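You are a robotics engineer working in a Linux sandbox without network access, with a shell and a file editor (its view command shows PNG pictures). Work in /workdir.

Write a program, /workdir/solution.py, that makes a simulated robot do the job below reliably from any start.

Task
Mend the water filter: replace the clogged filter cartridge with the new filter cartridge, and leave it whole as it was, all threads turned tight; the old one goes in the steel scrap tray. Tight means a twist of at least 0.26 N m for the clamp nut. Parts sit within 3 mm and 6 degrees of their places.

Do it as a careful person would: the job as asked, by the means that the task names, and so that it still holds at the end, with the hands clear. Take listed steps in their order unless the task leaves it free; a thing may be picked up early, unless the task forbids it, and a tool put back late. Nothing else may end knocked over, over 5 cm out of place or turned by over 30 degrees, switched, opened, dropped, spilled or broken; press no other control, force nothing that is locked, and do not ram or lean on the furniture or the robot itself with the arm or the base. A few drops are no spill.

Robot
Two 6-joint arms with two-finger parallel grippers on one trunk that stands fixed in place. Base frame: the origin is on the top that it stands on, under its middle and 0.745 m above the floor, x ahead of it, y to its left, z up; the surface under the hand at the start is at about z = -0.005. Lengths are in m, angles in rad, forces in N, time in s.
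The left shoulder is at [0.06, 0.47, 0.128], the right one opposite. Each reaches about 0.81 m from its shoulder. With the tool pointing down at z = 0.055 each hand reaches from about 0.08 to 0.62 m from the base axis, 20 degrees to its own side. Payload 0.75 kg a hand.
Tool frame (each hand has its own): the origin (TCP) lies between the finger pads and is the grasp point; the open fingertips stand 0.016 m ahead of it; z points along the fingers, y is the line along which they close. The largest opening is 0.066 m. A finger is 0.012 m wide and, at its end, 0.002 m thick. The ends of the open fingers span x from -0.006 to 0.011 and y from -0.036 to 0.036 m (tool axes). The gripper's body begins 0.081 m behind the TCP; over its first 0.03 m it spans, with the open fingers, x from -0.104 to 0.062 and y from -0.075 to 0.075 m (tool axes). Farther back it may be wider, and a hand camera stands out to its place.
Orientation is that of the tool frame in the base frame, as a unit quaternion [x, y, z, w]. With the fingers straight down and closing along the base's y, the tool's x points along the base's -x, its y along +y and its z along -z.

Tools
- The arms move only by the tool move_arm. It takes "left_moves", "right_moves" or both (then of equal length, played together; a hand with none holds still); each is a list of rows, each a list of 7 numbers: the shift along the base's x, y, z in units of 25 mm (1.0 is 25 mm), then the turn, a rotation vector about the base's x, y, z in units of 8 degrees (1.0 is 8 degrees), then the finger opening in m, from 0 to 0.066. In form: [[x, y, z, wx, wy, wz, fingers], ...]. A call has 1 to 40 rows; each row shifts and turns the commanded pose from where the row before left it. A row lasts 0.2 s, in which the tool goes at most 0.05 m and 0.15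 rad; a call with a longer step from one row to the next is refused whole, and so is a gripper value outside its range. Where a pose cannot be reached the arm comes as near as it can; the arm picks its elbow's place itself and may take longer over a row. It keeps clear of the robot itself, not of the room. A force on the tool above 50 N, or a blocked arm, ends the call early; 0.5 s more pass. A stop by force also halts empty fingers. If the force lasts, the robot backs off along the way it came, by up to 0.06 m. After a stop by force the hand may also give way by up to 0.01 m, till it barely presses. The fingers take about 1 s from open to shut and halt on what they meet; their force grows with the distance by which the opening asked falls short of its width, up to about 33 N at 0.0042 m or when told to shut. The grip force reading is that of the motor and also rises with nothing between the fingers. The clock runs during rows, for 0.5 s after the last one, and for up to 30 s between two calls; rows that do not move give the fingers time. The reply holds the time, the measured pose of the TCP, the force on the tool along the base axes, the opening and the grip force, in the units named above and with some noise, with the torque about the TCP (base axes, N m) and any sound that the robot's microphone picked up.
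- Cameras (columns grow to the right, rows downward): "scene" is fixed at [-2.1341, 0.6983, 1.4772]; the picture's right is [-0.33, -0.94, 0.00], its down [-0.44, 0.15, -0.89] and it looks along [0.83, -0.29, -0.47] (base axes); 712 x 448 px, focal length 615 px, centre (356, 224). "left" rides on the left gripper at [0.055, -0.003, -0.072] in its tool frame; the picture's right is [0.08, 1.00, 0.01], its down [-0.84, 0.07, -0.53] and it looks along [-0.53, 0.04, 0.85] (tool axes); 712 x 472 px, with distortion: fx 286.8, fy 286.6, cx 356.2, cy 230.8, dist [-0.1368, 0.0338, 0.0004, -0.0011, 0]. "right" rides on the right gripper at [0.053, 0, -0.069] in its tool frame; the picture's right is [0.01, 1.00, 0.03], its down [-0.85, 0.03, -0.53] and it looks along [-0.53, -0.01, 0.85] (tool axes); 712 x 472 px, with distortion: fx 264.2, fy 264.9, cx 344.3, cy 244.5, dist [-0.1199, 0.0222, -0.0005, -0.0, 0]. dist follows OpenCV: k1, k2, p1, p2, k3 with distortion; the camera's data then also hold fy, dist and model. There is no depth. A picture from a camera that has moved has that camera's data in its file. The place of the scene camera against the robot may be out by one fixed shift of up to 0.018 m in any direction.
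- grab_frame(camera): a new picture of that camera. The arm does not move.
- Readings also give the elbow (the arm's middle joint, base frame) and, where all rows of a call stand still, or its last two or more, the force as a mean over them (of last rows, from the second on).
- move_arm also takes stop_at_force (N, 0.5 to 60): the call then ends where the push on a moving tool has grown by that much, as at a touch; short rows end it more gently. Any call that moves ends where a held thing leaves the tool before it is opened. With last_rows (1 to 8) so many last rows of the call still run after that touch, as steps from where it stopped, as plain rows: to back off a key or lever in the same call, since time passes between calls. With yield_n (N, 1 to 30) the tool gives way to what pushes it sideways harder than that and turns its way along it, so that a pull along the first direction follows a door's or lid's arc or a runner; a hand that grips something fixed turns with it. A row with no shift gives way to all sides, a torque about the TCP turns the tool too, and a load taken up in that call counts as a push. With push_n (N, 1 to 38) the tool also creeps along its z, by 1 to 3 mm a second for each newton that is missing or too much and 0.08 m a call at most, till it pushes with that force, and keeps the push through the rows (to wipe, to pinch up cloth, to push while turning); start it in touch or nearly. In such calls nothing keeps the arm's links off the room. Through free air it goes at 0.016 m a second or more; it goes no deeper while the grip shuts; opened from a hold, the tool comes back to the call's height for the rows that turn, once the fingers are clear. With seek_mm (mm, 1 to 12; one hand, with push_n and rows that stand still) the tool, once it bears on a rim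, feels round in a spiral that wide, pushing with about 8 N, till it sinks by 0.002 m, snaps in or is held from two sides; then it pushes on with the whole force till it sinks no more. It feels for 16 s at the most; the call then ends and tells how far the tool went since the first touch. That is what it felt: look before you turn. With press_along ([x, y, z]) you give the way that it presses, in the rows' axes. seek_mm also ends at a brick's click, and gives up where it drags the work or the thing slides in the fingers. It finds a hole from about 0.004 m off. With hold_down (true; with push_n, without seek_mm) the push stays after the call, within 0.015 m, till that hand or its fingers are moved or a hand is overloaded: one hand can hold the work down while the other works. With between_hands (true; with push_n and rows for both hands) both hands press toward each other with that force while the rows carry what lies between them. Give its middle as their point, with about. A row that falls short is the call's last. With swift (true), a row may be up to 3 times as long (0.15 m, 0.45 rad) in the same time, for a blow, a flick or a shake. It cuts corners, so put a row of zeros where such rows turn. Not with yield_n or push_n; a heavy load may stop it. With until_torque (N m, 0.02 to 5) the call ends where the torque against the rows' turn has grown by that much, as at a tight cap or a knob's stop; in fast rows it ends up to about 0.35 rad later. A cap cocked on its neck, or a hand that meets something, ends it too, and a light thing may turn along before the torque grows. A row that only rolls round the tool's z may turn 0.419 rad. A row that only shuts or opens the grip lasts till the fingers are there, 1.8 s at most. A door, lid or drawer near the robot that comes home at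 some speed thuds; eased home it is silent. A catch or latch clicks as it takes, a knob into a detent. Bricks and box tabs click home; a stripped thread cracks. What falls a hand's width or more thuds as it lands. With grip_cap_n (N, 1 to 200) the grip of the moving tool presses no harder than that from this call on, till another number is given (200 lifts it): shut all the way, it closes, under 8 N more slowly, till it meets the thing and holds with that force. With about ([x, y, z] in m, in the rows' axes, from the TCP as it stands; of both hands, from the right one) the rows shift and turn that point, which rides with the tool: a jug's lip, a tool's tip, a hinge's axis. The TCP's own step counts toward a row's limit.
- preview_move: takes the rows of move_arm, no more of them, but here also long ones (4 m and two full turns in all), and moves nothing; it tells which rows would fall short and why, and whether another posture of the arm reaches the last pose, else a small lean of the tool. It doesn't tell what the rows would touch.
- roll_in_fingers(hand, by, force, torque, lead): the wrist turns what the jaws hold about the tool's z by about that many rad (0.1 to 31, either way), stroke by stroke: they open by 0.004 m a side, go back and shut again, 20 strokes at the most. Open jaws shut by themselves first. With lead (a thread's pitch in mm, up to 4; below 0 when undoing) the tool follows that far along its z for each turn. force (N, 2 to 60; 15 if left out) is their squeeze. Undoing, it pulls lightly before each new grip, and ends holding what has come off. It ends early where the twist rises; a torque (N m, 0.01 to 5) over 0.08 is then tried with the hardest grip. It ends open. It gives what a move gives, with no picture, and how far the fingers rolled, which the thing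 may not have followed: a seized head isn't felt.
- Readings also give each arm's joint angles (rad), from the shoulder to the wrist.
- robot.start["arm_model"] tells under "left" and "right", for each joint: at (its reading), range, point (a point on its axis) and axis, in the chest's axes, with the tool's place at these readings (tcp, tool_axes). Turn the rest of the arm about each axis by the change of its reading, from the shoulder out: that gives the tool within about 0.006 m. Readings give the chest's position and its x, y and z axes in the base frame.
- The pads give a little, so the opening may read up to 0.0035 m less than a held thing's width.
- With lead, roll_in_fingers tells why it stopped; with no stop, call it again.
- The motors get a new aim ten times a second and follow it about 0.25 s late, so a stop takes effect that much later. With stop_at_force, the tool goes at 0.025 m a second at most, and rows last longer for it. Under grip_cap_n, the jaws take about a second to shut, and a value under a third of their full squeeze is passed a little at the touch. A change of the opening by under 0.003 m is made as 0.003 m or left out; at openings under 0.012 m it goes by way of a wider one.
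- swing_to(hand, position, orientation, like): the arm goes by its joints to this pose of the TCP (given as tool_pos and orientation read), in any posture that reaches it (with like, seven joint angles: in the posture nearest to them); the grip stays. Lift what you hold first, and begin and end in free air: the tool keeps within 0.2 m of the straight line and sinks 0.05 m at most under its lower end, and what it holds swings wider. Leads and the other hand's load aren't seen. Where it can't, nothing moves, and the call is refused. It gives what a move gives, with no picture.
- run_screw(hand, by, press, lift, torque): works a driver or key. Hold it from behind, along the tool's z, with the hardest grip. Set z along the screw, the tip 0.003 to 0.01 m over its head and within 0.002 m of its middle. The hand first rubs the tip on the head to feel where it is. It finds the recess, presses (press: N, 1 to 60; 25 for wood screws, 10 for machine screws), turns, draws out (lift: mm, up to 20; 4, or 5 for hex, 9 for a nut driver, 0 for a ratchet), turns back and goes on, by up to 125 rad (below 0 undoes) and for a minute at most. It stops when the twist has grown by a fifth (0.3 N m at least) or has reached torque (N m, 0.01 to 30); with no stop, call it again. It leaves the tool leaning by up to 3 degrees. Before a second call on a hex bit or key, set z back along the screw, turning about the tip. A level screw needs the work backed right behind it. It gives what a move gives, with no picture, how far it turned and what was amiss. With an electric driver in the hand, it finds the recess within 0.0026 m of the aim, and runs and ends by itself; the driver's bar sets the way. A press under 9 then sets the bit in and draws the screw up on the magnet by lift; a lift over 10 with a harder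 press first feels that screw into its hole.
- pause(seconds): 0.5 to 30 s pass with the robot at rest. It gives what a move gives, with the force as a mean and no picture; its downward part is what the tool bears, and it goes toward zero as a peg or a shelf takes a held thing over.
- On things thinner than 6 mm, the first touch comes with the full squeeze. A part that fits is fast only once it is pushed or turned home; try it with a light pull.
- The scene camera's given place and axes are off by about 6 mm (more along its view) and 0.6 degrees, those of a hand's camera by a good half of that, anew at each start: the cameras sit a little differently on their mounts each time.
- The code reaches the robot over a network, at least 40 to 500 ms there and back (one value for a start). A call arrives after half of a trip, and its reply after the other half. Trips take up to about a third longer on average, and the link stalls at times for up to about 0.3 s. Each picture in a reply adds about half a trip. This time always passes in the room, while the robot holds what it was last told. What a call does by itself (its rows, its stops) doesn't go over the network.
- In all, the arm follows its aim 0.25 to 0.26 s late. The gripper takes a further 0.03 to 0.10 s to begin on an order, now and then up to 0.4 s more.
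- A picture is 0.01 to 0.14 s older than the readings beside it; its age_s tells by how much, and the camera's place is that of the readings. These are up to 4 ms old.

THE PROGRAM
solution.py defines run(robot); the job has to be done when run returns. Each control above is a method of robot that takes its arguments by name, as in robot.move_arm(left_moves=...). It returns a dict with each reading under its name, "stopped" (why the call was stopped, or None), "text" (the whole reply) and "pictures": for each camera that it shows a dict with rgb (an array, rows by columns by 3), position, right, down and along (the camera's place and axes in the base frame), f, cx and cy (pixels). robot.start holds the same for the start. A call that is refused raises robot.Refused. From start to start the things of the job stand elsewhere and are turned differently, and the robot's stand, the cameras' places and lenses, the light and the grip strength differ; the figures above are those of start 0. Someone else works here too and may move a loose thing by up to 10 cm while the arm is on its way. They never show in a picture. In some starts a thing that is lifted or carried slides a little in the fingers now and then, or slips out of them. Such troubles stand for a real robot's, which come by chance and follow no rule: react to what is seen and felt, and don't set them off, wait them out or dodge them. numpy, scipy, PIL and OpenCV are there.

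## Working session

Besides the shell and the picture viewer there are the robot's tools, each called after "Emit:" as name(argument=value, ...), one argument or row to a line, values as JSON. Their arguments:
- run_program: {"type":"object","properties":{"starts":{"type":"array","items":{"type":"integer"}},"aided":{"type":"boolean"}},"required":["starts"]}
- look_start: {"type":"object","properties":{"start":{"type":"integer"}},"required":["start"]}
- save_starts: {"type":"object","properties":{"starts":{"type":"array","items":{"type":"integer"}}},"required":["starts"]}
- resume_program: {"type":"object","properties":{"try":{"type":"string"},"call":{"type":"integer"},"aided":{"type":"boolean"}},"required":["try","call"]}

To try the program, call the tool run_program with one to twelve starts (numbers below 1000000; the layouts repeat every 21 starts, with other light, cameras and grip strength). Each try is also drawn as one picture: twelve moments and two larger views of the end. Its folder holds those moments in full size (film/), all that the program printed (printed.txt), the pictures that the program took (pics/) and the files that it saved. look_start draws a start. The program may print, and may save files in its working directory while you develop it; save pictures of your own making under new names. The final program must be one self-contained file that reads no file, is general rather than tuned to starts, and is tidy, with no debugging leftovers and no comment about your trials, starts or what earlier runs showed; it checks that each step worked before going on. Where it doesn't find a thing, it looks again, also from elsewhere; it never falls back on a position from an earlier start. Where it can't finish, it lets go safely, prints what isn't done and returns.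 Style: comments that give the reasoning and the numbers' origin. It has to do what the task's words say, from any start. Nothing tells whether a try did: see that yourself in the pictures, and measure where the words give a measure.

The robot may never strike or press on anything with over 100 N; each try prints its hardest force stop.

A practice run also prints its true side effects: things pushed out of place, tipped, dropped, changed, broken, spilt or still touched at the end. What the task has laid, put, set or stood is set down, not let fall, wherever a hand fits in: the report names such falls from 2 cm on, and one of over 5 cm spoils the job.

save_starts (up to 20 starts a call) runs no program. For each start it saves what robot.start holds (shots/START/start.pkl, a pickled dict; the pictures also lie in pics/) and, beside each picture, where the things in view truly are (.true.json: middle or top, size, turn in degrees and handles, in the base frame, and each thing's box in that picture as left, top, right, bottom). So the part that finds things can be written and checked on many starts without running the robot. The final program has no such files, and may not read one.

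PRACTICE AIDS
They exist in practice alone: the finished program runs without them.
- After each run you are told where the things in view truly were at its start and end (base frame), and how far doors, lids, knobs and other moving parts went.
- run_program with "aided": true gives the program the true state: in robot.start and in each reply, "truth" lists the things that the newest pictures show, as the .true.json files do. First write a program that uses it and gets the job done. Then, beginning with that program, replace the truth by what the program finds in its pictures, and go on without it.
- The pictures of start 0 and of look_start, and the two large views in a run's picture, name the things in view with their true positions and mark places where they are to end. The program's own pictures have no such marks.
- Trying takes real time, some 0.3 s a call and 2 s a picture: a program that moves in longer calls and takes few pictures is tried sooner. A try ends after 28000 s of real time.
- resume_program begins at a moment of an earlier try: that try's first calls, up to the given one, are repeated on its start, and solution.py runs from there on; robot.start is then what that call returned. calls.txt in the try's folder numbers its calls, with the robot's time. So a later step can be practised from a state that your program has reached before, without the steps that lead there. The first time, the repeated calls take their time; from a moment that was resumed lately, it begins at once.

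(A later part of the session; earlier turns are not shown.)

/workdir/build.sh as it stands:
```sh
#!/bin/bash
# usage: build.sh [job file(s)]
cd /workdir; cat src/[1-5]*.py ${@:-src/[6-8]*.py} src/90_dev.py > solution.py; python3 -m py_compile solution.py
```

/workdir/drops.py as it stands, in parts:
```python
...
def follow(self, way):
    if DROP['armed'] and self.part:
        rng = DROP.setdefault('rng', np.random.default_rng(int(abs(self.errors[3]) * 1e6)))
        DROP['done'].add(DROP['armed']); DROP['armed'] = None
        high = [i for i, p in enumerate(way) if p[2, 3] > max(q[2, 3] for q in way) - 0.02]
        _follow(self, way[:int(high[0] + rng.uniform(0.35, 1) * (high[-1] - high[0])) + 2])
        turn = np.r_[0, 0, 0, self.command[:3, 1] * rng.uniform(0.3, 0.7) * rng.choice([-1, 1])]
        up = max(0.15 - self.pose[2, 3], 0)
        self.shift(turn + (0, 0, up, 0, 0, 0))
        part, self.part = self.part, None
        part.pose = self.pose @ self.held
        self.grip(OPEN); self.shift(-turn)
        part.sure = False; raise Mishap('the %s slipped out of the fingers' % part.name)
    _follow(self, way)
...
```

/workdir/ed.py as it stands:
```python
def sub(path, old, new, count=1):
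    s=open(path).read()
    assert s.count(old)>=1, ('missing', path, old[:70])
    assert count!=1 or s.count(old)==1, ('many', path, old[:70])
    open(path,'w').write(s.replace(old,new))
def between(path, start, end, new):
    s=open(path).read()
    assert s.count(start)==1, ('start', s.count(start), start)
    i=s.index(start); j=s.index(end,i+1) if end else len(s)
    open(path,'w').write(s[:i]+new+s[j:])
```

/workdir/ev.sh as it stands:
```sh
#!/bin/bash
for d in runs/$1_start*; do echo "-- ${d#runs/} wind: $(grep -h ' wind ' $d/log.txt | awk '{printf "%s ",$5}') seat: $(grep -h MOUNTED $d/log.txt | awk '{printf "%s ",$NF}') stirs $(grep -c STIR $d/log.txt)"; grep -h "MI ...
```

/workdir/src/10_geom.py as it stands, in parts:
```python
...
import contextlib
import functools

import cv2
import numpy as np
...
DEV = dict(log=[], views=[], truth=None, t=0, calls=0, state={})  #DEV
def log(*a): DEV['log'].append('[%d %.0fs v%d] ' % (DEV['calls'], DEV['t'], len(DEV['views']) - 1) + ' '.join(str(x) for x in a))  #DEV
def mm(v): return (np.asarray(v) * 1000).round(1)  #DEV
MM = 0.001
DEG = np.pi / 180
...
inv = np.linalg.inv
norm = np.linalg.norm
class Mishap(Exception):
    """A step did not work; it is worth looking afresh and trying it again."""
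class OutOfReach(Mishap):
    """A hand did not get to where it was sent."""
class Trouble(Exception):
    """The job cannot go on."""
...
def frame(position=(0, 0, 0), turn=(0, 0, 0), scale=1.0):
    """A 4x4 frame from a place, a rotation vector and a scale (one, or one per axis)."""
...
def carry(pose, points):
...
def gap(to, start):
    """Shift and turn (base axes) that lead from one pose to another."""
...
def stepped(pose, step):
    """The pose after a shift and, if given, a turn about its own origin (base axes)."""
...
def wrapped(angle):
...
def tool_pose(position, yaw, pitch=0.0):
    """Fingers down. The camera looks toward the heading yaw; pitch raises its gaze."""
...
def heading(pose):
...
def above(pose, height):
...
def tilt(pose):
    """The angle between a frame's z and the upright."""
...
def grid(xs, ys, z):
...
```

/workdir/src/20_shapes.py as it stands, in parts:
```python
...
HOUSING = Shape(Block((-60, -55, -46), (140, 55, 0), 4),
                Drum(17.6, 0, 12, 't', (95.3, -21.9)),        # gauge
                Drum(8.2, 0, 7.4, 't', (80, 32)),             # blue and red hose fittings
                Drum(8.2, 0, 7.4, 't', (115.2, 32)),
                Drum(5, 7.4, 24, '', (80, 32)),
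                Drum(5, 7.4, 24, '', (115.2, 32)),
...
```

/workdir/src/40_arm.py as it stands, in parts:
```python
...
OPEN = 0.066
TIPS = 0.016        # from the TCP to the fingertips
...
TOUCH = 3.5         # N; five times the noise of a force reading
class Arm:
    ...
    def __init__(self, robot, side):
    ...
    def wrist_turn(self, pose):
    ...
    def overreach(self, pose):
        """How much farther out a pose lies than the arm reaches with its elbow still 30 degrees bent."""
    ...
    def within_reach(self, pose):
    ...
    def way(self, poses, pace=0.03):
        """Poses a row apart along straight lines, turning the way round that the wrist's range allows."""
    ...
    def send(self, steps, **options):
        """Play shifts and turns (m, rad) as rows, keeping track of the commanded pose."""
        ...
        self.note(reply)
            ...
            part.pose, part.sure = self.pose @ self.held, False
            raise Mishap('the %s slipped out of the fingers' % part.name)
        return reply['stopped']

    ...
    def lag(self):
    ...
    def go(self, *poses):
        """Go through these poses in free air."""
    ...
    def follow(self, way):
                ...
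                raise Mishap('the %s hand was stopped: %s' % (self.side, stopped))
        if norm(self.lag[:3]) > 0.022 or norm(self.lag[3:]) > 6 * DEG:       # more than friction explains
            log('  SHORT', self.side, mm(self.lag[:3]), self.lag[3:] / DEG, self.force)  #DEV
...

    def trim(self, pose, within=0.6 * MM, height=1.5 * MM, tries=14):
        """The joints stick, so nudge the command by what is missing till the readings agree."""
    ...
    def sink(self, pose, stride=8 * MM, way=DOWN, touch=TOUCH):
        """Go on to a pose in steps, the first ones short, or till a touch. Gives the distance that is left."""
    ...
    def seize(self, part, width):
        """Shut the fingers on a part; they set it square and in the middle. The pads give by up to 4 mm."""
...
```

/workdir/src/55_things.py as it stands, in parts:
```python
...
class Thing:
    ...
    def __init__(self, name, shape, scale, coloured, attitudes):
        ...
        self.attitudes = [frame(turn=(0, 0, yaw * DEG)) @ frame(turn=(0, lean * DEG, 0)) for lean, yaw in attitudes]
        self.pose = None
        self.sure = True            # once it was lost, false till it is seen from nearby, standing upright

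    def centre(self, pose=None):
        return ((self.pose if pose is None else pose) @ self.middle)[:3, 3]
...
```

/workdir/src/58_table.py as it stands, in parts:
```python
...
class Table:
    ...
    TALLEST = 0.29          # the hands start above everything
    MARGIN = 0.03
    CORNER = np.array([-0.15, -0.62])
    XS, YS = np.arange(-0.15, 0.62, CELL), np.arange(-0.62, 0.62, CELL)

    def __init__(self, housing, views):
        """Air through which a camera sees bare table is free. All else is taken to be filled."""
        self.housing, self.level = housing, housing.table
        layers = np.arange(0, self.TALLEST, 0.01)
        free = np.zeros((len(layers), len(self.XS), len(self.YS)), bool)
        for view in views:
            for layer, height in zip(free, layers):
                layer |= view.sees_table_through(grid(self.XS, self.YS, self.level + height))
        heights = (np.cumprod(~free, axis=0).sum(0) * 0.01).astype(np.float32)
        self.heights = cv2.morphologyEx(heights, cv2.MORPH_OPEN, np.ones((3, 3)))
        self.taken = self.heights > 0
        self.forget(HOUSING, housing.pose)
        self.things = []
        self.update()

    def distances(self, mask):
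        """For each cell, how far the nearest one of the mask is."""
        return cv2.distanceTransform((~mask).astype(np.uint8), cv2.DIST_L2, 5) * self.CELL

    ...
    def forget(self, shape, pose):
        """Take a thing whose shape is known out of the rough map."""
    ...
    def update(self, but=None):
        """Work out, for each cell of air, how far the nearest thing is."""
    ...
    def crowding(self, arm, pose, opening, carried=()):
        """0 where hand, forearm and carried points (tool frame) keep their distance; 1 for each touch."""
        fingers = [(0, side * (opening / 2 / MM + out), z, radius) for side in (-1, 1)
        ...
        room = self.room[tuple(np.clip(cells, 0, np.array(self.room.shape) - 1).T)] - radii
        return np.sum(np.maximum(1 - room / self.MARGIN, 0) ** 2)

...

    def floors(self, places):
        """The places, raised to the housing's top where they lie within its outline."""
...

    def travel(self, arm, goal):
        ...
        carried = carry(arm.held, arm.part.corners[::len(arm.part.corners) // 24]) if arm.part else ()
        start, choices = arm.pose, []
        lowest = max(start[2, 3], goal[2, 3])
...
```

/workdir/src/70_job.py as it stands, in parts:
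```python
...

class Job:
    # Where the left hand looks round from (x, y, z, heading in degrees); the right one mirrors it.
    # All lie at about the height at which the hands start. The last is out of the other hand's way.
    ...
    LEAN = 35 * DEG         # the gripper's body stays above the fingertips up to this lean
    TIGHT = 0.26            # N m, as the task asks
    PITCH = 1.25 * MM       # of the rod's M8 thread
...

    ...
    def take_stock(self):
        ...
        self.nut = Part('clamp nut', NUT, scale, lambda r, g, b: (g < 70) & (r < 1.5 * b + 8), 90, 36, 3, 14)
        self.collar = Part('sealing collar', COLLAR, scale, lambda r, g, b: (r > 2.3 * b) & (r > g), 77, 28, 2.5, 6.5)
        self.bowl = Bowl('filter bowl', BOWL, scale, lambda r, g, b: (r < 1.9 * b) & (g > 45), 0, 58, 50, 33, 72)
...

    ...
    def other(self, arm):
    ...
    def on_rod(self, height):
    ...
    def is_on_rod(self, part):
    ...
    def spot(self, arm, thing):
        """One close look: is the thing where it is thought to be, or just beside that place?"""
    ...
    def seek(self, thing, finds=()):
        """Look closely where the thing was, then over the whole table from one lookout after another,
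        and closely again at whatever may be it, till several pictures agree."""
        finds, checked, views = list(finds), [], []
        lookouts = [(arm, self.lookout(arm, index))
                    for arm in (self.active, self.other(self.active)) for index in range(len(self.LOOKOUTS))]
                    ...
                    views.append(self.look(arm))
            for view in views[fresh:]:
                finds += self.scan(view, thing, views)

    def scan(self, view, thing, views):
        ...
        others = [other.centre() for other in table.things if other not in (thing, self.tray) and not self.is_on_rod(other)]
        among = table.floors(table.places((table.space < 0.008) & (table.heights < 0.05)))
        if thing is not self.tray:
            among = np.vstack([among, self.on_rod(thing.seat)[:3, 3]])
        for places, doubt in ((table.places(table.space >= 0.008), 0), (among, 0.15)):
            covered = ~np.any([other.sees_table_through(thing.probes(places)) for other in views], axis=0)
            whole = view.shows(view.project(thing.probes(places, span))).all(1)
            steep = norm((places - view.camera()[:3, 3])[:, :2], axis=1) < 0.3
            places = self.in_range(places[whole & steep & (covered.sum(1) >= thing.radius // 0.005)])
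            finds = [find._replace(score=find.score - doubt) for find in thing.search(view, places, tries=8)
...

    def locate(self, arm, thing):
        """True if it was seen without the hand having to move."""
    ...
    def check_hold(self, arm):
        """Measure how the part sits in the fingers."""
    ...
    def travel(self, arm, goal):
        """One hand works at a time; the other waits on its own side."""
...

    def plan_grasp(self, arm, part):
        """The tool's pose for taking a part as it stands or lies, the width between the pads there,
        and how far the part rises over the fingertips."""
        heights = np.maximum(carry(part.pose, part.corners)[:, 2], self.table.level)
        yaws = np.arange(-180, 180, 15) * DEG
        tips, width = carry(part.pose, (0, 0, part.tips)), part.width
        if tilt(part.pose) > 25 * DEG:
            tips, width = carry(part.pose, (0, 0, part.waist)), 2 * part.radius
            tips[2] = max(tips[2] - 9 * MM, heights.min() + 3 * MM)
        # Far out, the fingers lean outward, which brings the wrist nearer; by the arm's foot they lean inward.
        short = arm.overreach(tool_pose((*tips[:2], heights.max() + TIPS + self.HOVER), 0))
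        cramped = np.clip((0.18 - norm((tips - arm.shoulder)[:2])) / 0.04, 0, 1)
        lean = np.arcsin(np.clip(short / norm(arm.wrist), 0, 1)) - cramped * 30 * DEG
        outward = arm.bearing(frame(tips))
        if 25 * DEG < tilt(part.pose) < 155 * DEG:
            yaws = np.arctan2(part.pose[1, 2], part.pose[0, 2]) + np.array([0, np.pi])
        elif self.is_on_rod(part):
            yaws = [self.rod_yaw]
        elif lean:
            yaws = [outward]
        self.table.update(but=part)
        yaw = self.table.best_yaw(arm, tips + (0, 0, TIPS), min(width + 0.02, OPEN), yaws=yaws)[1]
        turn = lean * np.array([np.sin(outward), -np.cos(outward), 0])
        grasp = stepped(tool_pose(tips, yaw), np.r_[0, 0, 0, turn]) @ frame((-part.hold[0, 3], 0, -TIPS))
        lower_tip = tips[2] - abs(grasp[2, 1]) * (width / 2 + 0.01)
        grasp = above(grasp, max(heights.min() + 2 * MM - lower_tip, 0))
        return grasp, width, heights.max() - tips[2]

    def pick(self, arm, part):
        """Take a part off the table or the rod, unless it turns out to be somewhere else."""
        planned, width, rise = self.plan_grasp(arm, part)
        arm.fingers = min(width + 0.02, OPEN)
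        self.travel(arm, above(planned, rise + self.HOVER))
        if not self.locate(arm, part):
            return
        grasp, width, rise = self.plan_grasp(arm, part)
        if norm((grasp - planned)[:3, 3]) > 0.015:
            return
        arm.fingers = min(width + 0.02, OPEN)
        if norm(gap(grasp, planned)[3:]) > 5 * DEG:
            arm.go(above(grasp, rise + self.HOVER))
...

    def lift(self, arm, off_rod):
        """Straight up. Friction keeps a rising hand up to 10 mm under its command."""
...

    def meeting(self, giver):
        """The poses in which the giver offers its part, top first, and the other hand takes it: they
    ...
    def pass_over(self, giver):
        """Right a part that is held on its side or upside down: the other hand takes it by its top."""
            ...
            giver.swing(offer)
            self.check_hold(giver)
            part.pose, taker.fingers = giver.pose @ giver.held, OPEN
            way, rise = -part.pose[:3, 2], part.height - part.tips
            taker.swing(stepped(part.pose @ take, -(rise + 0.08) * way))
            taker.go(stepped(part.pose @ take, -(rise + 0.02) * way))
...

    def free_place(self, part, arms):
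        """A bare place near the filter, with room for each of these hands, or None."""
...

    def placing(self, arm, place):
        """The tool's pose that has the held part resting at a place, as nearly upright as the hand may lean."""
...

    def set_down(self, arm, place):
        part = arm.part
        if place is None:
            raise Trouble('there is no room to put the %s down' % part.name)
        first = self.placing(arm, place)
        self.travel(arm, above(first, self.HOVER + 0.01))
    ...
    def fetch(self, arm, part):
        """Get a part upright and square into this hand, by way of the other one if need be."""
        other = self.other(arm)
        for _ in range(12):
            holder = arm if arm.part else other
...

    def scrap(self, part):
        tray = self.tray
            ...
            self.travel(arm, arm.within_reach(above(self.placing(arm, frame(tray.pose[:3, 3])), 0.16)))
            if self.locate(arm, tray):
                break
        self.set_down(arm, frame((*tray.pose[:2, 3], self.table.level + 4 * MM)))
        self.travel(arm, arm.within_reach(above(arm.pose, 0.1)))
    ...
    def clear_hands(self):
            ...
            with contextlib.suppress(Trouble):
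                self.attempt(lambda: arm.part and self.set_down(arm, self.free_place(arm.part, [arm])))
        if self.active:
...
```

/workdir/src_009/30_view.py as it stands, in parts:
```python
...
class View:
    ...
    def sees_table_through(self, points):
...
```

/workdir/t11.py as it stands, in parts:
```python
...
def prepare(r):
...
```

View /workdir/v/a.png

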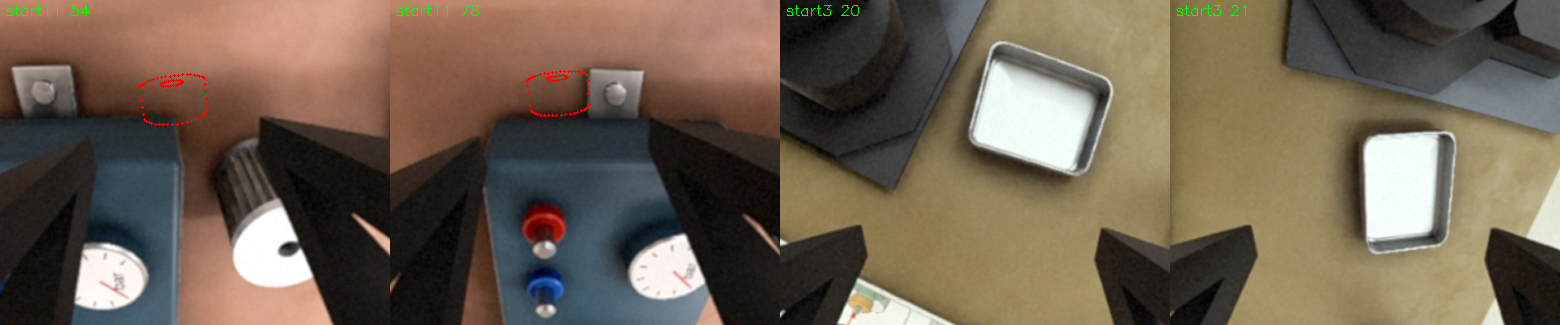

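```bash
cd /workdir && cp -r src src_012 && python - <<'E'
from ed import *
J='src/70_job.py'; T='src/55_things.py'; A='src/40_arm.py'; B='src/58_table.py'
sub(J,"(r > 2.3 * b) & (r > g)","(r > 2.3 * b + 40) & (r > g)")
sub(A,"norm(self.lag[:3]) > 0.022","norm(self.lag[:3]) > 0.03")
sub(T,"""        self.pose = None
""","""        self.pose = None
        self.false_leads = []       # where it was thought to be, but a close look did not find it
        self.blocked = []           # tool poses in which the fingers did not get round it
""")
between(B,'''    def __init__(self, housing, views):''','''    def distances''','''    def __init__(self, housing, views):
        self.housing, self.level, self.things = housing, housing.table, []
        self.heights = np.full((len(self.XS), len(self.YS)), self.TALLEST, np.float32)
        self.carve(views)
        self.taken = self.heights > 0
        self.forget(HOUSING, housing.pose)
        self.update()

    def carve(self, views):
        """Air through which a camera sees bare table is free. All else is taken to be filled."""
        for height in np.arange(0, self.TALLEST, 0.01):
            points = grid(self.XS, self.YS, self.level + height)
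            for view in views:
                self.heights[view.sees_table_through(points) & (self.heights > height)] = height
        self.heights = cv2.morphologyEx(self.heights, cv2.MORPH_OPEN, np.ones((3, 3)))

''')
sub(B,'''keep their distance; 1 for each touch."""''','''keep their distance; TOUCHING for each touch."""''')
sub(B,'''    MARGIN = 0.03
''','''    MARGIN = 0.03
    TOUCHING = 3.0
''')
between(B,'''        return np.sum(np.maximum(1 - room / self.MARGIN, 0) ** 2)''','''    def floors''','''        return np.sum(np.maximum(1 - room / self.MARGIN, 0) ** 2 + (self.TOUCHING - 1) * np.maximum(1 - room / 0.004, 0))

    def cost(self, arm, pose, opening, hover=0.0):
        """Crowding, and lack of reach. The robot keeps the gripper's body 0.175 m from the shoulder's axis."""
        if abs(arm.wrist_turn(pose)) > 155 * DEG:
            return np.inf
        cramped = 0.175 - norm((carry(pose, (-0.03, 0, -0.11)) - arm.shoulder)[:2])
        return self.crowding(arm, pose, opening) + 150 * max(arm.overreach(above(pose, hover)), cramped, 0)

    def best_yaw(self, arm, position, opening, liking=0.02, step=15, pitch=0.0):
        """The cost and heading with the most room for a hand here; by liking, the camera looks ahead."""
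        return min((self.cost(arm, tool_pose(position, yaw, pitch), opening) + liking * abs(yaw), yaw)
                   for yaw in np.arange(-180, 180, step) * DEG)

''')
between(B,'''        start, choices = arm.pose, []''',None,'''
        def crowding(poses):
            return np.array([self.crowding(arm, pose, max(arm.opening, arm.fingers), carried) for pose in poses])

        def climb(pose, top):
            """A leaning hand straightens in the upper half of its way."""
            stops = above(pose, (top - pose[2, 3]) / 2), tool_pose((*pose[:2, 3], top), heading(pose))
            return [pose] + [arm.within_reach(stop) for stop in stops]

        lowest, choices = max(arm.pose[2, 3], goal[2, 3]), []
        for height in np.arange(lowest, max(0.36, lowest + MM), 0.02):
            up, down = climb(arm.pose, height), climb(goal, height)[::-1]
            choices.append((crowding(arm.way(up + down)[1:-1]).sum() + 5 * (height - lowest), height, up, down))
        _, _, up, down = min(choices)
        log('  travel', arm.side, mm(goal[:3, 3]), round(heading(goal) / DEG), 'cost %.2f height %.3f' % min(choices)[:2])  #DEV
        descent = arm.way(down)
        tight = crowding(descent) > self.TOUCHING
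        if not tight[-1]:
            return arm.go(*up[1:], *down)
        log('  TIGHT', crowding(descent).round(1))  #DEV
        arm.go(*up[1:], *descent[:max(tight.argmax(), 1)])      # feel the rest of the way
        if arm.sink(goal, touch=2 * TOUCH) > 0.01:
            raise OutOfReach('something is in the way of the %s hand' % arm.side)


''')
between(J,'''    def plan_grasp(self, arm, part):''','''    def lift(self''','''    def plan_grasp(self, arm, part):
        """Choose how to take a part as it stands or lies. The hand leans only where its reach or the
        things round about ask for it, for a part taken aslant has to be set down and taken anew."""
        floor = max(carry(part.pose, part.corners)[:, 2].min(), self.table.level)
        yaws, rolls, pitches = np.arange(-180, 180, 15), [0], [0, 7, -7, 15, -15, 25, -25, 33, -33]
        if tilt(part.pose) < 25 * DEG:
            depth = min((part.height - part.tips) / 2, 9 * MM)      # from the pads' hold to the fingertips
            hold, width = carry(part.pose, (0, 0, part.tips + depth)), part.width
        else:
            hold, width = carry(part.pose, (0, 0, part.waist)), 2 * part.radius
            depth = min(hold[2] - floor - 3 * MM, 9 * MM)
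        if self.is_on_rod(part):
            yaws, pitches = [self.rod_yaw / DEG], [0]
        elif 25 * DEG < tilt(part.pose) < 155 * DEG:
            yaws = np.arctan2(part.pose[1, 2], part.pose[0, 2]) / DEG + np.array([0, 180])
            rolls = [0, 12, -12, 24, -24] if abs(part.pose[2, 2]) < 0.2 else rolls
        choices = []
        for yaw, roll, pitch, spare in itertools.product(yaws, rolls, pitches, (0.02, 0.01)):
            base, opening = frame(hold, (0, 0, yaw * DEG)) @ frame(turn=(roll * DEG, 0, 0)), min(width + spare, OPEN)
            pose = base @ tool_pose((0, 0, 0), 0, pitch * DEG) @ frame((-part.hold[0, 3], 0, depth - TIPS))
            if hold[2] - depth * base[2, 2] - abs(base[2, 1]) * opening / 2 < floor:
                continue
            rise = carry(inv(base) @ part.pose, part.corners)[:, 2].max() + depth
            cost = (self.table.cost(arm, pose, opening, rise + self.HOVER) + 0.02 * abs(wrapped(yaw * DEG))
                    + 0.04 * (abs(pitch) + abs(roll)) + (abs(pitch) * DEG > self.SQUARE) + 0.7 * (spare < 0.02)
                    + 3 * sum(norm(gap(pose, other) / ([0.02] * 3 + [0.4] * 3)) < 1 for other in part.blocked))
            choices.append(Grasp(cost, pose, -base[:3, 2], rise, width, opening))
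        return min(choices, key=lambda grasp: grasp.cost)

    def pick(self, arm, part):
        """Take a part off the table or the rod, unless it turns out to be somewhere else."""
        self.table.update(but=part)
        planned, expected, doubted = self.plan_grasp(arm, part), part.centre(), not part.sure
        arm.fingers = planned.opening
        self.travel(arm, planned.clear_by(self.HOVER))
        if not self.spot(arm, part):
            part.false_leads += [expected] * doubted
            return self.seek(part)
        part.false_leads.clear()
        if norm(part.centre() - expected) > 0.015:
            return
        self.table.update(but=part)
        grasp = self.plan_grasp(arm, part)
        log('  grasp %.2f yaw %.0f lean %.0f' % (grasp.cost, heading(grasp.pose) / DEG, 180 - tilt(grasp.pose) / DEG), grasp.way, mm(grasp.opening - grasp.width))  #DEV
        arm.fingers = grasp.opening
        if norm(gap(grasp.pose, planned.pose)[3:]) > 5 * DEG:
            self.travel(arm, grasp.clear_by(self.HOVER))
        arm.trim(grasp.clear_by(3 * MM), min((grasp.opening - grasp.width) / 6, 1.2 * MM), 3 * MM)
        if arm.sink(grasp.pose, way=grasp.way) > 3 * MM:
            part.blocked.append(grasp.pose)
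            arm.go(grasp.clear_by(3 * MM))
            raise Mishap('the fingers did not get round the %s' % part.name)
        arm.seize(part, grasp.width)
        self.lift(arm, self.is_on_rod(part))

''')
sub(J,'''class Job:
''','''class Grasp(collections.namedtuple('Grasp', 'cost pose way rise width opening')):
    """The tool comes to its pose along `way`; the part then rises so far over the fingertips."""

    def clear_by(self, distance):
        return stepped(self.pose, -(self.rise + distance) * self.way)


class Job:
''')
sub('src/10_geom.py','import functools\n','import functools\nimport itertools\n')
# seek
sub(J,'''        finds, checked, views = list(finds), [], []
''','''        if len(thing.false_leads) > 3:
            raise Trouble('the %s was not found' % thing.name)
        finds, checked, views = list(finds), [], []
''')
sub(J,'''            for view in views[fresh:]:
''','''            self.table.carve(views[fresh:])
            for view in views[fresh:]:
''')
sub(J,'''        among = table.floors(table.places((table.space < 0.008) & (table.heights < 0.05)))
        if thing is not self.tray:
            among = np.vstack([among, self.on_rod(thing.seat)[:3, 3]])
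        for places, doubt in ((table.places(table.space >= 0.008), 0), (among, 0.15)):
''','''        others += thing.false_leads
        groups = [(table.places(table.heights < 0.15), 0)]
        if thing is not self.tray:
            among = table.floors(table.places((table.space < 0.008) & (table.heights < 0.1)))
            groups = [(table.places(table.space >= 0.008), 0), (np.vstack([among, self.on_rod(thing.seat)[:3, 3]]), 0.15)]
        for places, doubt in groups:
''')
sub(J,"(covered.sum(1) >= thing.radius // 0.005)","(covered.sum(1) >= min(thing.radius // 0.005, 7))")
sub(J,"axis=1) < 0.3\n","axis=1) < 0.35\n")
sub(J,'''            self.check_hold(giver)
            part.pose''','''            self.check_hold(giver)
            if norm(gap(self.meeting(giver)[0], offer)[3:]) > 15 * DEG:     # it lies otherwise than was thought
                return
            part.pose''')
between(J,'''    def free_place(self, part, arms):''','''    def placing''','''    def free_place(self, arm, handing_over=False):
        """A bare place near the filter with room for this hand's part, and for the other hand if that is to take it."""
        table, part, choices = self.table, arm.part, []
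        table.update(but=part)
        roomy = table.space > part.radius + 0.012
        for place, space in zip(table.places(roomy, 4), table.space[::4, ::4][roomy[::4, ::4]]):
            distance = norm(place[:2] - self.housing.pose[:2, 3])
            shoulder = min(norm(place[:2] - hand.shoulder[:2]) for hand in self.arms)     # under 0.22 m the elbow folds up
            if distance > 0.4 or place[0] < 0.03 or shoulder < 0.22 or self.overreach(arm, part, frame(place)) > -0.01:
                continue
            short = self.overreach(self.other(arm), part, frame(place)) + 0.01
            if handing_over and short > self.STRETCH:
                continue
            # Leave the strip that both hands reach free for handing over.
            cost = 40 * max(short, 0) if handing_over else 10 * max(0.14 - short, 0)
            cost += 2 * distance + 2 * max(0.3 - shoulder, 0) + 8 * max(part.radius + 0.045 - space, 0)
            cost += sum(table.best_yaw(hand, place + (0, 0, part.tips + TIPS), min(part.width + 0.02, OPEN), step=30)[0]
                        for hand in (self.arms if handing_over else [arm]))
            choices.append((cost, tuple(place)))
        if not choices:
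            raise Trouble('there is no room to put the %s down' % part.name)
        log('  place', part.name, '%.2f' % min(choices)[0], mm(min(choices)[1]), len(choices))  #DEV
        return frame(min(choices)[1])

''')
sub(J,'''        if place is None:
            raise Trouble('there is no room to put the %s down' % part.name)
        first''','''        first''')
between(J,'''        other = self.other(arm)
        for _ in range(12):''','''    def scrap''','''        other, handed_over = self.other(arm), False
        for _ in range(14):
            holder = arm if arm.part else other
            if holder.part is None:
                hands = (arm, other) if tilt(part.pose) < self.TOPPLED else (other, arm)
                shorts = [max(self.overreach(hand, part, part.pose), 0) for hand in hands]
                if min(shorts) > self.STRETCH + 0.02:
                    raise Trouble('the %s is out of reach' % part.name)
                self.pick(hands[0 if handed_over and shorts[0] < self.STRETCH else np.argmin(shorts)], part)
            elif abs(holder.slant) > self.TOPPLED:
                self.pass_over(holder)
            elif holder is other:
                self.set_down(other, self.free_place(other, True))
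                handed_over = True
            elif abs(arm.slant) > self.SQUARE or not part.sure:
                self.set_down(arm, self.free_place(arm))
            else:
                return
        raise Mishap('the %s could not be taken' % part.name)

    def park(self, part):
        self.fetch(self.worker, part)
        self.set_down(self.worker, self.free_place(self.worker))

''')
sub(J,"self.free_place(arm.part, [arm])","self.free_place(arm)")
sub(J,'''    TIGHT = 0.26 ''','''    STRETCH = 0.09          # how much farther a hand reaches that leans outward
    TIGHT = 0.26 ''')
sub(J,'''            if self.locate(arm, tray):
                break
''','''            expected = tray.centre()
            self.locate(arm, tray)
            if norm(tray.centre() - expected) < 0.03:
                break
''')
sub('drops.py',"rng.uniform(0.3, 0.7)","rng.uniform(0.15, 0.45)")
sub('drops.py',"rng.uniform(0.35, 1)","rng.uniform(0.5, 1)")
E
./build.sh src/70_job.py drops.py; sed -i 's/NOTSEEN"/NOTSEEN\\|TIGHT"/' ev.sh; cat > t13.py <<'E'
from t11 import *
import time
for r,n in (('012_start0','bowl'),('012_start7','baffle'),('012_start8','baffle'),('010_start1','nut'),('010_start11','nut'),('012_start1','bowl')):
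    j,V=prepare(r); p=getattr(j,n); p.blocked=[]; a=j.worker
    if r=='010_start11': p.pose=frame((0.12,0.353,0.003),(0.7,0,0))
    if r=='012_start1':
        t=time.time(); a=j.helper; a.part=p; j.free_place(a,True); print(DEV['log'][-1],time.time()-t); continue
    j.table.update(but=p)
    for k in range(2):
        t=time.time(); g=j.plan_grasp(a,p); p.blocked.append(g.pose)
        print(r,mm(p.centre()),'%.2f yaw %.0f'%(g.cost,heading(g.pose)/DEG),'z',g.pose[:3,2].round(2),g.way.round(2),mm([g.rise,g.opening-g.width]),mm(g.pose[:3,3]),'%.2fs'%(time.time()-t))
E
python t13.py
```

```text
012_start0 [264.5 167.7  26.5] 6.59 yaw -31 z [-0.64 -0.01 -0.77] [-0.21 -0.35 -0.91] [39.1  6.3] [265.3 169.5  30.9] 0.03s
012_start0 [264.5 167.7  26.5] 9.59 yaw -31 z [-0.64 -0.01 -0.77] [-0.21 -0.35 -0.91] [39.1  6.3] [265.3 169.5  30.9] 0.04s
012_start7 [354.9 172.6   4.6] 21.93 yaw -150 z [ 0.37  0.21 -0.91] [-0. -0. -1.] [ 9.2 10. ] [349.2 169.2  18.1] 0.06s
012_start7 [354.9 172.6   4.6] 24.93 yaw -150 z [ 0.37  0.21 -0.91] [-0. -0. -1.] [ 9.2 10. ] [349.2 169.2  18.1] 0.08s
012_start8 [204.6 183.1   5. ] 9.53 yaw 165 z [-0.53  0.14 -0.84] [-0. -0. -1.] [10.9 10. ] [206.9 182.5  17.6] 0.06s
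012_start8 [204.6 183.1   5. ] 10.24 yaw 150 z [-0.22  0.13 -0.97] [-0. -0. -1.] [10.9 10. ] [204.6 183.1  18. ] 0.08s
010_start1 [123.3 355.3   6.7] 24.40 yaw -75 z [-0.14  0.53 -0.84] [-0. -0. -1.] [16.1 10. ] [124.5 351.1  14.8] 0.06s
010_start1 [123.3 355.3   6.7] 27.40 yaw -75 z [-0.14  0.53 -0.84] [-0. -0. -1.] [16.1 10. ] [124.5 351.1  14.8] 0.09s
010_start11 [120.  346.6  10.6] 18.23 yaw -90 z [-0.    0.54 -0.84] [-0. -0. -1.] [25.2 20. ] [120.  340.2  19.5] 0.01s
010_start11 [120.  346.6  10.6] 21.23 yaw -90 z [-0.    0.54 -0.84] [-0. -0. -1.] [25.2 20. ] [120.  340.2  19.5] 0.01s
[0 0s v-1]   place filter bowl 0.87 [ 90.  -80.   -1.6] 39 0.31305813789367676
```

```bash
cd /workdir && sed -i 's/+ 3 \* sum(norm(gap(pose, other)/+ 10 * sum(norm(gap(pose, other)/' src/70_job.py && python - <<'E'
from ed import *
sub('src/70_job.py','''            part.blocked.append(grasp.pose)
''','''            part.blocked += [grasp.pose] * (not self.is_on_rod(part))
''')
E
./build.sh src/70_job.py drops.py
```

```text
(no output)
```

Emit:
run_program(
  starts=[2,4,5,6,9,10],
  aided=true,
)

```text
start 2: the program ran to its end; ended at 636 s after 282 calls; force stops 0; side effects: cool bowl on the floor; picture: runs/013_start2/film.png
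truly, at the start (base frame, m): filter cartridge middle [0.163, -0.042, 0.024], turned -36.0 degrees; baffle disc middle [0.15, 0.182, 0.104], turned -83.0 degrees; filter bowl middle [0.15, 0.182, 0.08], turned -83.0 degrees; sealing collar middle [0.15, 0.182, 0.124], turned -83.0 degrees; clamp nut middle [0.15, 0.182, 0.143], turned -113.0 degrees; clogged filter cartridge middle [0.15, 0.182, 0.069], turned -83.0 degrees; steel scrap tray top [0.275, -0.313, 0.001], turned -68.0 degrees; rose wax refill middle [0.296, 0.297, 0.05], turned -131.0 degrees; steel scrap tray middle [0.275, -0.313, 0.011], turned -68.0 degrees
truly, at the end (base frame, m): 
Stopped because the filter bowl was not found. Not done: take off the filter bowl; take off the baffle disc; put the clogged cartridge in the tray; fit the new cartridge; fit the baffle disc; fit the filter bowl; fit the sealing collar; turn the clamp nut tight.

start 4: the program ran to its end; ended at 1110 s after 623 calls; force stops 0; side effects: cool new on the floor; cool new was dropped, not set down; cool old was dropped, not set down; cool bowl was dropped, not set down; picture: runs/013_start4/film.png
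truly, at the start (base frame, m): filter cartridge middle [0.061, -0.086, 0.027], turned 165.0 degrees; baffle disc middle [0.105, 0.233, 0.112], turned -88.0 degrees; filter bowl middle [0.105, 0.233, 0.087], turned -88.0 degrees; clamp nut middle [0.105, 0.233, 0.151], turned -88.0 degrees; clogged filter cartridge middle [0.105, 0.233, 0.075], turned -88.0 degrees; steel scrap tray top [0.137, -0.274, 0.003], turned -86.0 degrees; leaflet middle [0.372, -0.361, 0.141], turned -85.0 degrees; steel scrap tray middle [0.137, -0.274, 0.014], turned -86.0 degrees
truly, at the end (base frame, m): baffle disc middle [0.224, 0.322, 0.007], turned 104.0 degrees; filter bowl middle [0.323, 0.322, 0.039], turned -40.0 degrees; sealing collar middle [0.323, 0.182, 0.005], turned 88.0 degrees; clamp nut middle [0.286, 0.243, 0.009], turned -16.0 degrees; clogged filter cartridge middle [0.14, -0.278, 0.031], turned -93.0 degrees; steel scrap tray top [0.137, -0.274, 0.003], turned -86.0 degrees; leaflet middle [0.372, -0.361, 0.141], turned -85.0 degrees; steel scrap tray middle [0.137, -0.274, 0.014], turned -86.0 degrees
Stopped because the new cartridge was not found. Not done: fit the new cartridge; fit the baffle disc; fit the filter bowl; fit the sealing collar; turn the clamp nut tight.

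start 5: the program ran to its end; ended at 544 s after 299 calls; force stops 0; side effects: none; picture: runs/013_start5/film.png
truly, at the start (base frame, m): filter cartridge middle [0.321, -0.048, 0.024], turned -39.0 degrees; baffle disc middle [0.171, 0.075, 0.102], turned -88.0 degrees; filter bowl middle [0.171, 0.075, 0.078], turned -88.0 degrees; sealing collar middle [0.171, 0.075, 0.121], turned -88.0 degrees; clamp nut middle [0.171, 0.075, 0.137], turned -88.0 degrees; clogged filter cartridge middle [0.171, 0.075, 0.068], turned -88.0 degrees; steel scrap tray top [0.114, -0.178, 0.002], turned -56.0 degrees; steel scrap tray middle [0.114, -0.178, 0.014], turned -56.0 degrees; rose wax refill middle [0.616, -0.07, 0.051], turned 110.0 degrees
truly, at the end (base frame, m): filter cartridge middle [0.321, -0.048, 0.024], turned -39.0 degrees; baffle disc middle [0.172, 0.075, 0.102], turned -78.0 degrees; filter bowl middle [0.08, 0.281, 0.026], turned 127.0 degrees; sealing collar middle [0.315, 0.197, 0.004], turned 109.0 degrees; clamp nut middle [0.235, 0.219, 0.007], turned -9.0 degrees; clogged filter cartridge middle [0.172, 0.075, 0.068], turned -98.0 degrees; steel scrap tray top [0.114, -0.178, 0.002], turned -56.0 degrees; steel scrap tray middle [0.114, -0.178, 0.014], turned -56.0 degrees; leaflet middle [0.511, -0.475, 0.135], turned -81.0 degrees
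Stopped because something is in the way of the left hand. Not done: take off the filter bowl; take off the baffle disc; put the clogged cartridge in the tray; fit the new cartridge; fit the baffle disc; fit the filter bowl; fit the sealing collar; turn the clamp nut tight.

start 6: the program ran to its end; ended at 1530 s after 668 calls; force stops 0; side effects: cool new on the floor; picture: runs/013_start6/film.png
truly, at the start (base frame, m): filter cartridge middle [0.103, 0.088, 0.018], turned -17.0 degrees; baffle disc middle [0.209, 0.106, 0.098], turned -92.0 degrees; filter bowl middle [0.209, 0.106, 0.074], turned -92.0 degrees; sealing collar middle [0.209, 0.106, 0.118], turned -92.0 degrees; clamp nut middle [0.209, 0.106, 0.134], turned -92.0 degrees; clogged filter cartridge middle [0.209, 0.106, 0.063], turned -92.0 degrees; steel scrap tray top [0.229, -0.2, -0.005], turned -131.0 degrees; steel scrap tray middle [0.229, -0.2, 0.005], turned -131.0 degrees
truly, at the end (base frame, m): baffle disc middle [0.185, 0.242, -0.001], turned -107.0 degrees; filter bowl middle [0.427, 0.134, 0.029], turned 174.0 degrees; sealing collar middle [0.346, 0.182, -0.002], turned -128.0 degrees; clamp nut middle [0.265, 0.241, 0.001], turned -137.0 degrees; clogged filter cartridge middle [0.232, -0.199, 0.022], turned -166.0 degrees; steel scrap tray top [0.229, -0.2, -0.005], turned -131.0 degrees; steel scrap tray middle [0.229, -0.2, 0.005], turned -131.0 degrees; leaflet middle [0.492, -0.425, 0.126], turned -97.0 degrees
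Stopped because the new cartridge was not found. Not done: fit the new cartridge; fit the baffle disc; fit the filter bowl; fit the sealing collar; turn the clamp nut tight.

start 9: the program ran to its end; ended at 453 s after 270 calls; force stops 0; side effects: none; picture: runs/013_start9/film.png
truly, at the start (base frame, m): filter cartridge middle [0.234, -0.2, 0.017], turned -97.0 degrees; baffle disc middle [0.261, 0.074, 0.093], turned -87.0 degrees; filter bowl middle [0.261, 0.074, 0.07], turned -87.0 degrees; sealing collar middle [0.261, 0.074, 0.112], turned -87.0 degrees; clamp nut middle [0.261, 0.074, 0.129], turned 62.0 degrees; clogged filter cartridge middle [0.261, 0.074, 0.06], turned -87.0 degrees; steel scrap tray top [0.216, -0.419, -0.004], turned -68.0 degrees; steel scrap tray middle [0.216, -0.419, 0.006], turned -68.0 degrees; leaflet middle [0.578, -0.372, 0.115], turned -96.0 degrees
truly, at the end (base frame, m): filter cartridge middle [0.234, -0.2, 0.017], turned -97.0 degrees; baffle disc middle [0.261, 0.074, 0.093], turned -87.0 degrees; sealing collar middle [0.37, 0.158, -0.002], turned -36.0 degrees; clamp nut middle [0.27, 0.217, 0.001], turned -171.0 degrees; clogged filter cartridge middle [0.261, 0.075, 0.06], turned -87.0 degrees; steel scrap tray top [0.216, -0.419, -0.004], turned -68.0 degrees; steel scrap tray middle [0.216, -0.419, 0.006], turned -68.0 degrees
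Stopped because something is in the way of the left hand. Not done: take off the filter bowl; take off the baffle disc; put the clogged cartridge in the tray; fit the new cartridge; fit the baffle disc; fit the filter bowl; fit the sealing collar; turn the clamp nut tight.

start 10: the program ran to its end; ended at 341 s after 168 calls; force stops 0; side effects: the hand isn't clear of cool knob; picture: runs/013_start10/film.png
truly, at the start (base frame, m): filter cartridge middle [0.096, -0.022, 0.022], turned -119.0 degrees; baffle disc middle [0.261, 0.079, 0.102], turned -91.0 degrees; filter bowl middle [0.261, 0.079, 0.078], turned -91.0 degrees; sealing collar middle [0.261, 0.079, 0.122], turned -91.0 degrees; clamp nut middle [0.261, 0.079, 0.139], turned 87.0 degrees; clogged filter cartridge middle [0.261, 0.079, 0.067], turned -91.0 degrees; steel scrap tray top [0.213, -0.402, -0.001], turned -80.0 degrees; steel scrap tray middle [0.213, -0.402, 0.01], turned -80.0 degrees
truly, at the end (base frame, m): filter cartridge middle [0.096, -0.022, 0.022], turned -119.0 degrees; baffle disc middle [0.261, 0.079, 0.102], turned -91.0 degrees; filter bowl middle [0.261, 0.079, 0.078], turned -91.0 degrees; sealing collar middle [0.261, 0.079, 0.122], turned -91.0 degrees; clamp nut middle [0.111, 0.081, 0.005], turned 48.0 degrees; clogged filter cartridge middle [0.261, 0.079, 0.067], turned -91.0 degrees; steel scrap tray top [0.213, -0.402, -0.001], turned -80.0 degrees
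ValueError: min() iterable argument is empty
```

```bash
cd /workdir && sed -i 's/ | grep -v "v19\\]"/ | grep -v "v19\\]" | grep -v "NOTSEEN[a-z ]* 0\\.[012]"/' ev.sh; ./ev.sh 013 125 15 | sed 's/slipped out of the fingers/SLIP/; s/MISHAP the //'; tail -n 16 runs/013_start10/log.txt | grep -v "\^\^" | cut -c1-200 | tail -n 5; grep "spot\|NOTSEEN\|grasp\|sink" runs/013_start10/log.txt | tail -n 8 | cut -c1-190
```

```text
-- 013_start10 wind:  seat:  stirs 0
[98 v22] clamp nut SLIP
[104 v24] NOTSEEN clamp nut 0.4 [259.5 155.2 11.5] moved [ 2. -3.1 -5.9] tilt 88.1 UNSURE centre [259.7 145.5 11.8] clamp nut
[110 v27] SEARCH clamp nut 1 14 2.07 [172.2 228. 11.9] 179 clamp nut [0.178, 0.231, 0.005] tilt 180 yaw 166.0
[134 v31] PASS clamp nut -177 0.67 [-1.3 4.6 -1.2] [-0.4 0.2 0.3] [ 0.949 -0.049 1.84 1.728 0.646 -1.861] [ 0.846 -0.195 2.00
-- 013_start2 wind:  seat:  stirs 0
[84 v22] clamp nut SLIP
[94 v26] SEARCH clamp nut 1 14 2.02 [248.5 150.6 7.8] 0 clamp nut [0.252, 0.15, 0.007] tilt 0 yaw 108.0
[140 v32] sealing collar SLIP
[157 v34] fingers did not get round the sealing collar
[208 v40] filter bowl SLIP
[227 v42] fingers missed the filter bowl
[231 v43] NOTSEEN filter bowl 0.58 [ 86.5 175. 56.9] moved [-1.1 -0.5 2.3] tilt 79.3 UNSURE centre [123.1 181.1 64. ] 
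[239 v47] SEARCH filter bowl 1 13 1.3 [ 250.3 -277.8 44.7] 91 
[244 v49] NOTSEEN filter bowl 0.55 [ 212. -305.2 21.1] moved [-1.9 0.1 3.2] tilt 83.8 UNSURE centre [ 246.7 -290.6 25.2] 
-- 013_start4 wind:  seat:  stirs 0
[105 v22] clamp nut SLIP
[109 v23] TIGHT [0. 0. 0. 0. 0.2 0.1 0.7 6.3 9.7]
[128 v27] SEARCH clamp nut 1 14 2.16 [231.3 246.7 11. ] 180 clamp nut [0.224, 0.248, 0.009] tilt 180 yaw 151.0
[151 v31] PASS clamp nut -177 0.65 [ 1.9 3.6 -1.8] [-0.7 0.3 -1.3] [ 0.946 -0.044 1.838 1.759 0.71 -1.894] [ 0.846 -0.19 1.99
[232 v40] sealing collar SLIP
[242 v44] SEARCH sealing collar 1 14 1.82 [240. 234.4 6.1] 1 sealing collar [0.232, 0.236, 0.005] tilt 0 yaw 88.0
[288 v50] filter bowl SLIP
[298 v54] SEARCH filter bowl 1 14 1.76 [562.9 363.3 27.5] 91 filter bowl [0.554, 0.364, 0.028] tilt 89 yaw -75.0
[298 v54] TIGHT [0. 0. 0. 0. 0. 0. 0.2 0.7 4.5 6.8 6.8]
[397 v64] baffle disc SLIP
[424 v69] PASS baffle disc -158 0.75 [-0.7 2.3 -1.8] [-0.4 0.1 -0.2] [ 0.953 -0.058 1.738 1.311 0.681 -1.461] [ 0.859 -0.201 
[466 v76] SEARCH baffle disc 1 14 2.18 [270.1 83.5 8.7] 0 baffle disc [0.263, 0.085, 0.007] tilt 0 yaw 98.0
[513 v82] clogged cartridge SLIP
[523 v86] SEARCH clogged cartridge 1 14 1.68 [72.4 42.8 30.1] 0 filter cartridge [0.061, -0.086, 0.027] tilt 0 yaw 165.0 | cl
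[581 v94] new cartridge SLIP
-- 013_start5 wind:  seat:  stirs 0
[96 v22] clamp nut SLIP
[106 v26] SEARCH clamp nut 1 14 1.32 [92.7 51.2 6.5] 0 clamp nut [0.096, 0.05, 0.007] tilt 0 yaw 172.0
[114 v27] fingers did not get round the clamp nut
[116 v27] TIGHT [ 0. 5.9 11.8 11.9 11.9 12. 12.6]
[186 v33] sealing collar SLIP
[196 v37] SEARCH sealing collar 1 14 1.65 [212.4 164.2 3. ] 0 sealing collar [0.216, 0.162, 0.004] tilt 0 yaw -179.0
[243 v43] filter bowl SLIP
[247 v44] TIGHT [ 0. 0. 0. 0. 0. 0. 0. 0.6 3.3 12.6]
[256 v44] MISHAP something is in the way of the left hand
[258 v44] TIGHT [ 0. 0. 0. 0. 0. 0. 0.6 3.3 12.6]
[266 v44] MISHAP something is in the way of the left hand
[268 v44] TIGHT [ 0. 0. 0. 0. 0. 0. 0.6 2.2 12.6]
[274 v44] MISHAP something is in the way of the left hand
[276 v44] TIGHT [ 0. 0. 0. 0. 0. 0. 0.6 3.3 12.6]
[285 v44] MISHAP something is in the way of the left hand
-- 013_start6 wind:  seat:  stirs 0
[97 v22] clamp nut SLIP
[107 v26] SEARCH clamp nut 1 14 1.47 [117.3 244.3 -0.6] 1 clamp nut [0.113, 0.245, 0.001] tilt 0 yaw 163.0
[152 v32] sealing collar SLIP
[162 v36] SEARCH sealing collar 1 14 1.64 [408.7 149.9 -4.8] 0 sealing collar [0.404, 0.154, -0.002] tilt 0 yaw -128.0
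[209 v42] filter bowl SLIP
[219 v46] SEARCH filter bowl 1 14 2.49 [554.8 104.5 25.5] 179 filter bowl [0.55, 0.11, 0.029] tilt 180 yaw -59.0
[246 v49] right hand cannot reach [ 0.262 -0.14 0.332]
[256 v50] right hand cannot reach [ 0.261 -0.141 0.332]
[266 v51] right hand cannot reach [ 0.261 -0.14 0.333]
[276 v52] right hand cannot reach [ 0.261 -0.141 0.332]
[285 v54] PASS filter bowl 155 0.84 [-0.9 0.1 0.4] [ 0. -0.1 0.3] [ 0.916 0.002 1.941 2.265 0.902 -2.354] [ 0.785 -0.143 2.25
[375 v63] baffle disc SLIP
[426 v70] clogged cartridge SLIP
[447 v79] SEARCH clogged cartridge 2 12 1.89 [ 380.4 -134.5 9.6] 90 filter cartridge [0.103, 0.088, 0.018] tilt 0 yaw -17.0 |
[474 v83] PASS clogged cartridge 90 0.82 [ 0.4 0.3 -0. ] [ 0. 0. -0.] [1.049 0.108 1.246 0.375 1.122 2.564] [ 0.908 -0.054 1.
-- 013_start9 wind:  seat:  stirs 0
[99 v22] clamp nut SLIP
[109 v26] SEARCH clamp nut 1 14 1.8 [477.1 233.2 3.8] 0 clamp nut [0.478, 0.234, 0.001] tilt 0 yaw -171.0
[155 v32] sealing collar SLIP
[165 v36] SEARCH sealing collar 1 14 1.45 [453.9 151.3 -1.4] 0 sealing collar [0.453, 0.15, -0.002] tilt 0 yaw -51.0
[213 v42] filter bowl SLIP
[217 v43] TIGHT [ 0. 0. 0. 0. 0. 0. 0. 0.8 8. 19.2]
[225 v43] MISHAP something is in the way of the left hand
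[227 v43] TIGHT [ 0. 0. 0. 0. 0. 0. 0.8 7.2 19.2]
[235 v43] MISHAP something is in the way of the left hand
[237 v43] TIGHT [ 0. 0. 0. 0. 0.2 0.8 7.2 19.2]
[246 v43] MISHAP something is in the way of the left hand
[248 v43] TIGHT [ 0. 0. 0. 0. 0. 0. 0.8 7.2 19.2]
[257 v43] MISHAP something is in the way of the left hand
[259 v43] TIGHT [ 0. 0. 0. 0. 0. 0. 0.8 7.2 19.2]
[267 v43] MISHAP something is in the way of the left hand
  File "solution.py", line 1360, in plan_grasp
    return min(choices, key=lambda grasp: grasp.cost)
ValueError: min() iterable argument is empty

[168 340s v34] cpu 33.807359603
[112 230s v28]   grasp 0.01 yaw -0 lean 0 [-0. -0. -1.] 20.0
[122 243s v28]   sink 7 [-0.4 -2.   1.3] [-0.4 -0.1 -0.2] lag [-0.3 -4.6 -5.4] pressed -0.7 [1.3 0.6 1.6]
[145 290s v31]   sink 8 [ 0.2 -1.1 -0.3] [-0.  -0.1  0. ] lag [0.1 1.1 4.3] pressed 1.7 [-1.4 -3.7 -0.7]
[164 335s v33]   sink 8 [ 0.1 -0.5 -3.1] [-0.  -0.  -0.2] lag [-0.6  2.9 -1.6] pressed 9.6 [ 0.6 -0.9 11.6]
[168 340s v34]   spot clamp nut 0.87 [109.5  79.8  -2.3] moved [-0.5 -0.3  0.8] tilt 2.2 UNSURE centre [109.4  80.2   7.4] clamp nut [0.111, 0.081, 0.005] tilt 0 yaw 48.0
    planned, expected, doubted = self.plan_grasp(arm, part), part.centre(), not part.sure
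  File "solution.py", line 1360, in plan_grasp
    return min(choices, key=lambda grasp: grasp.cost)
```

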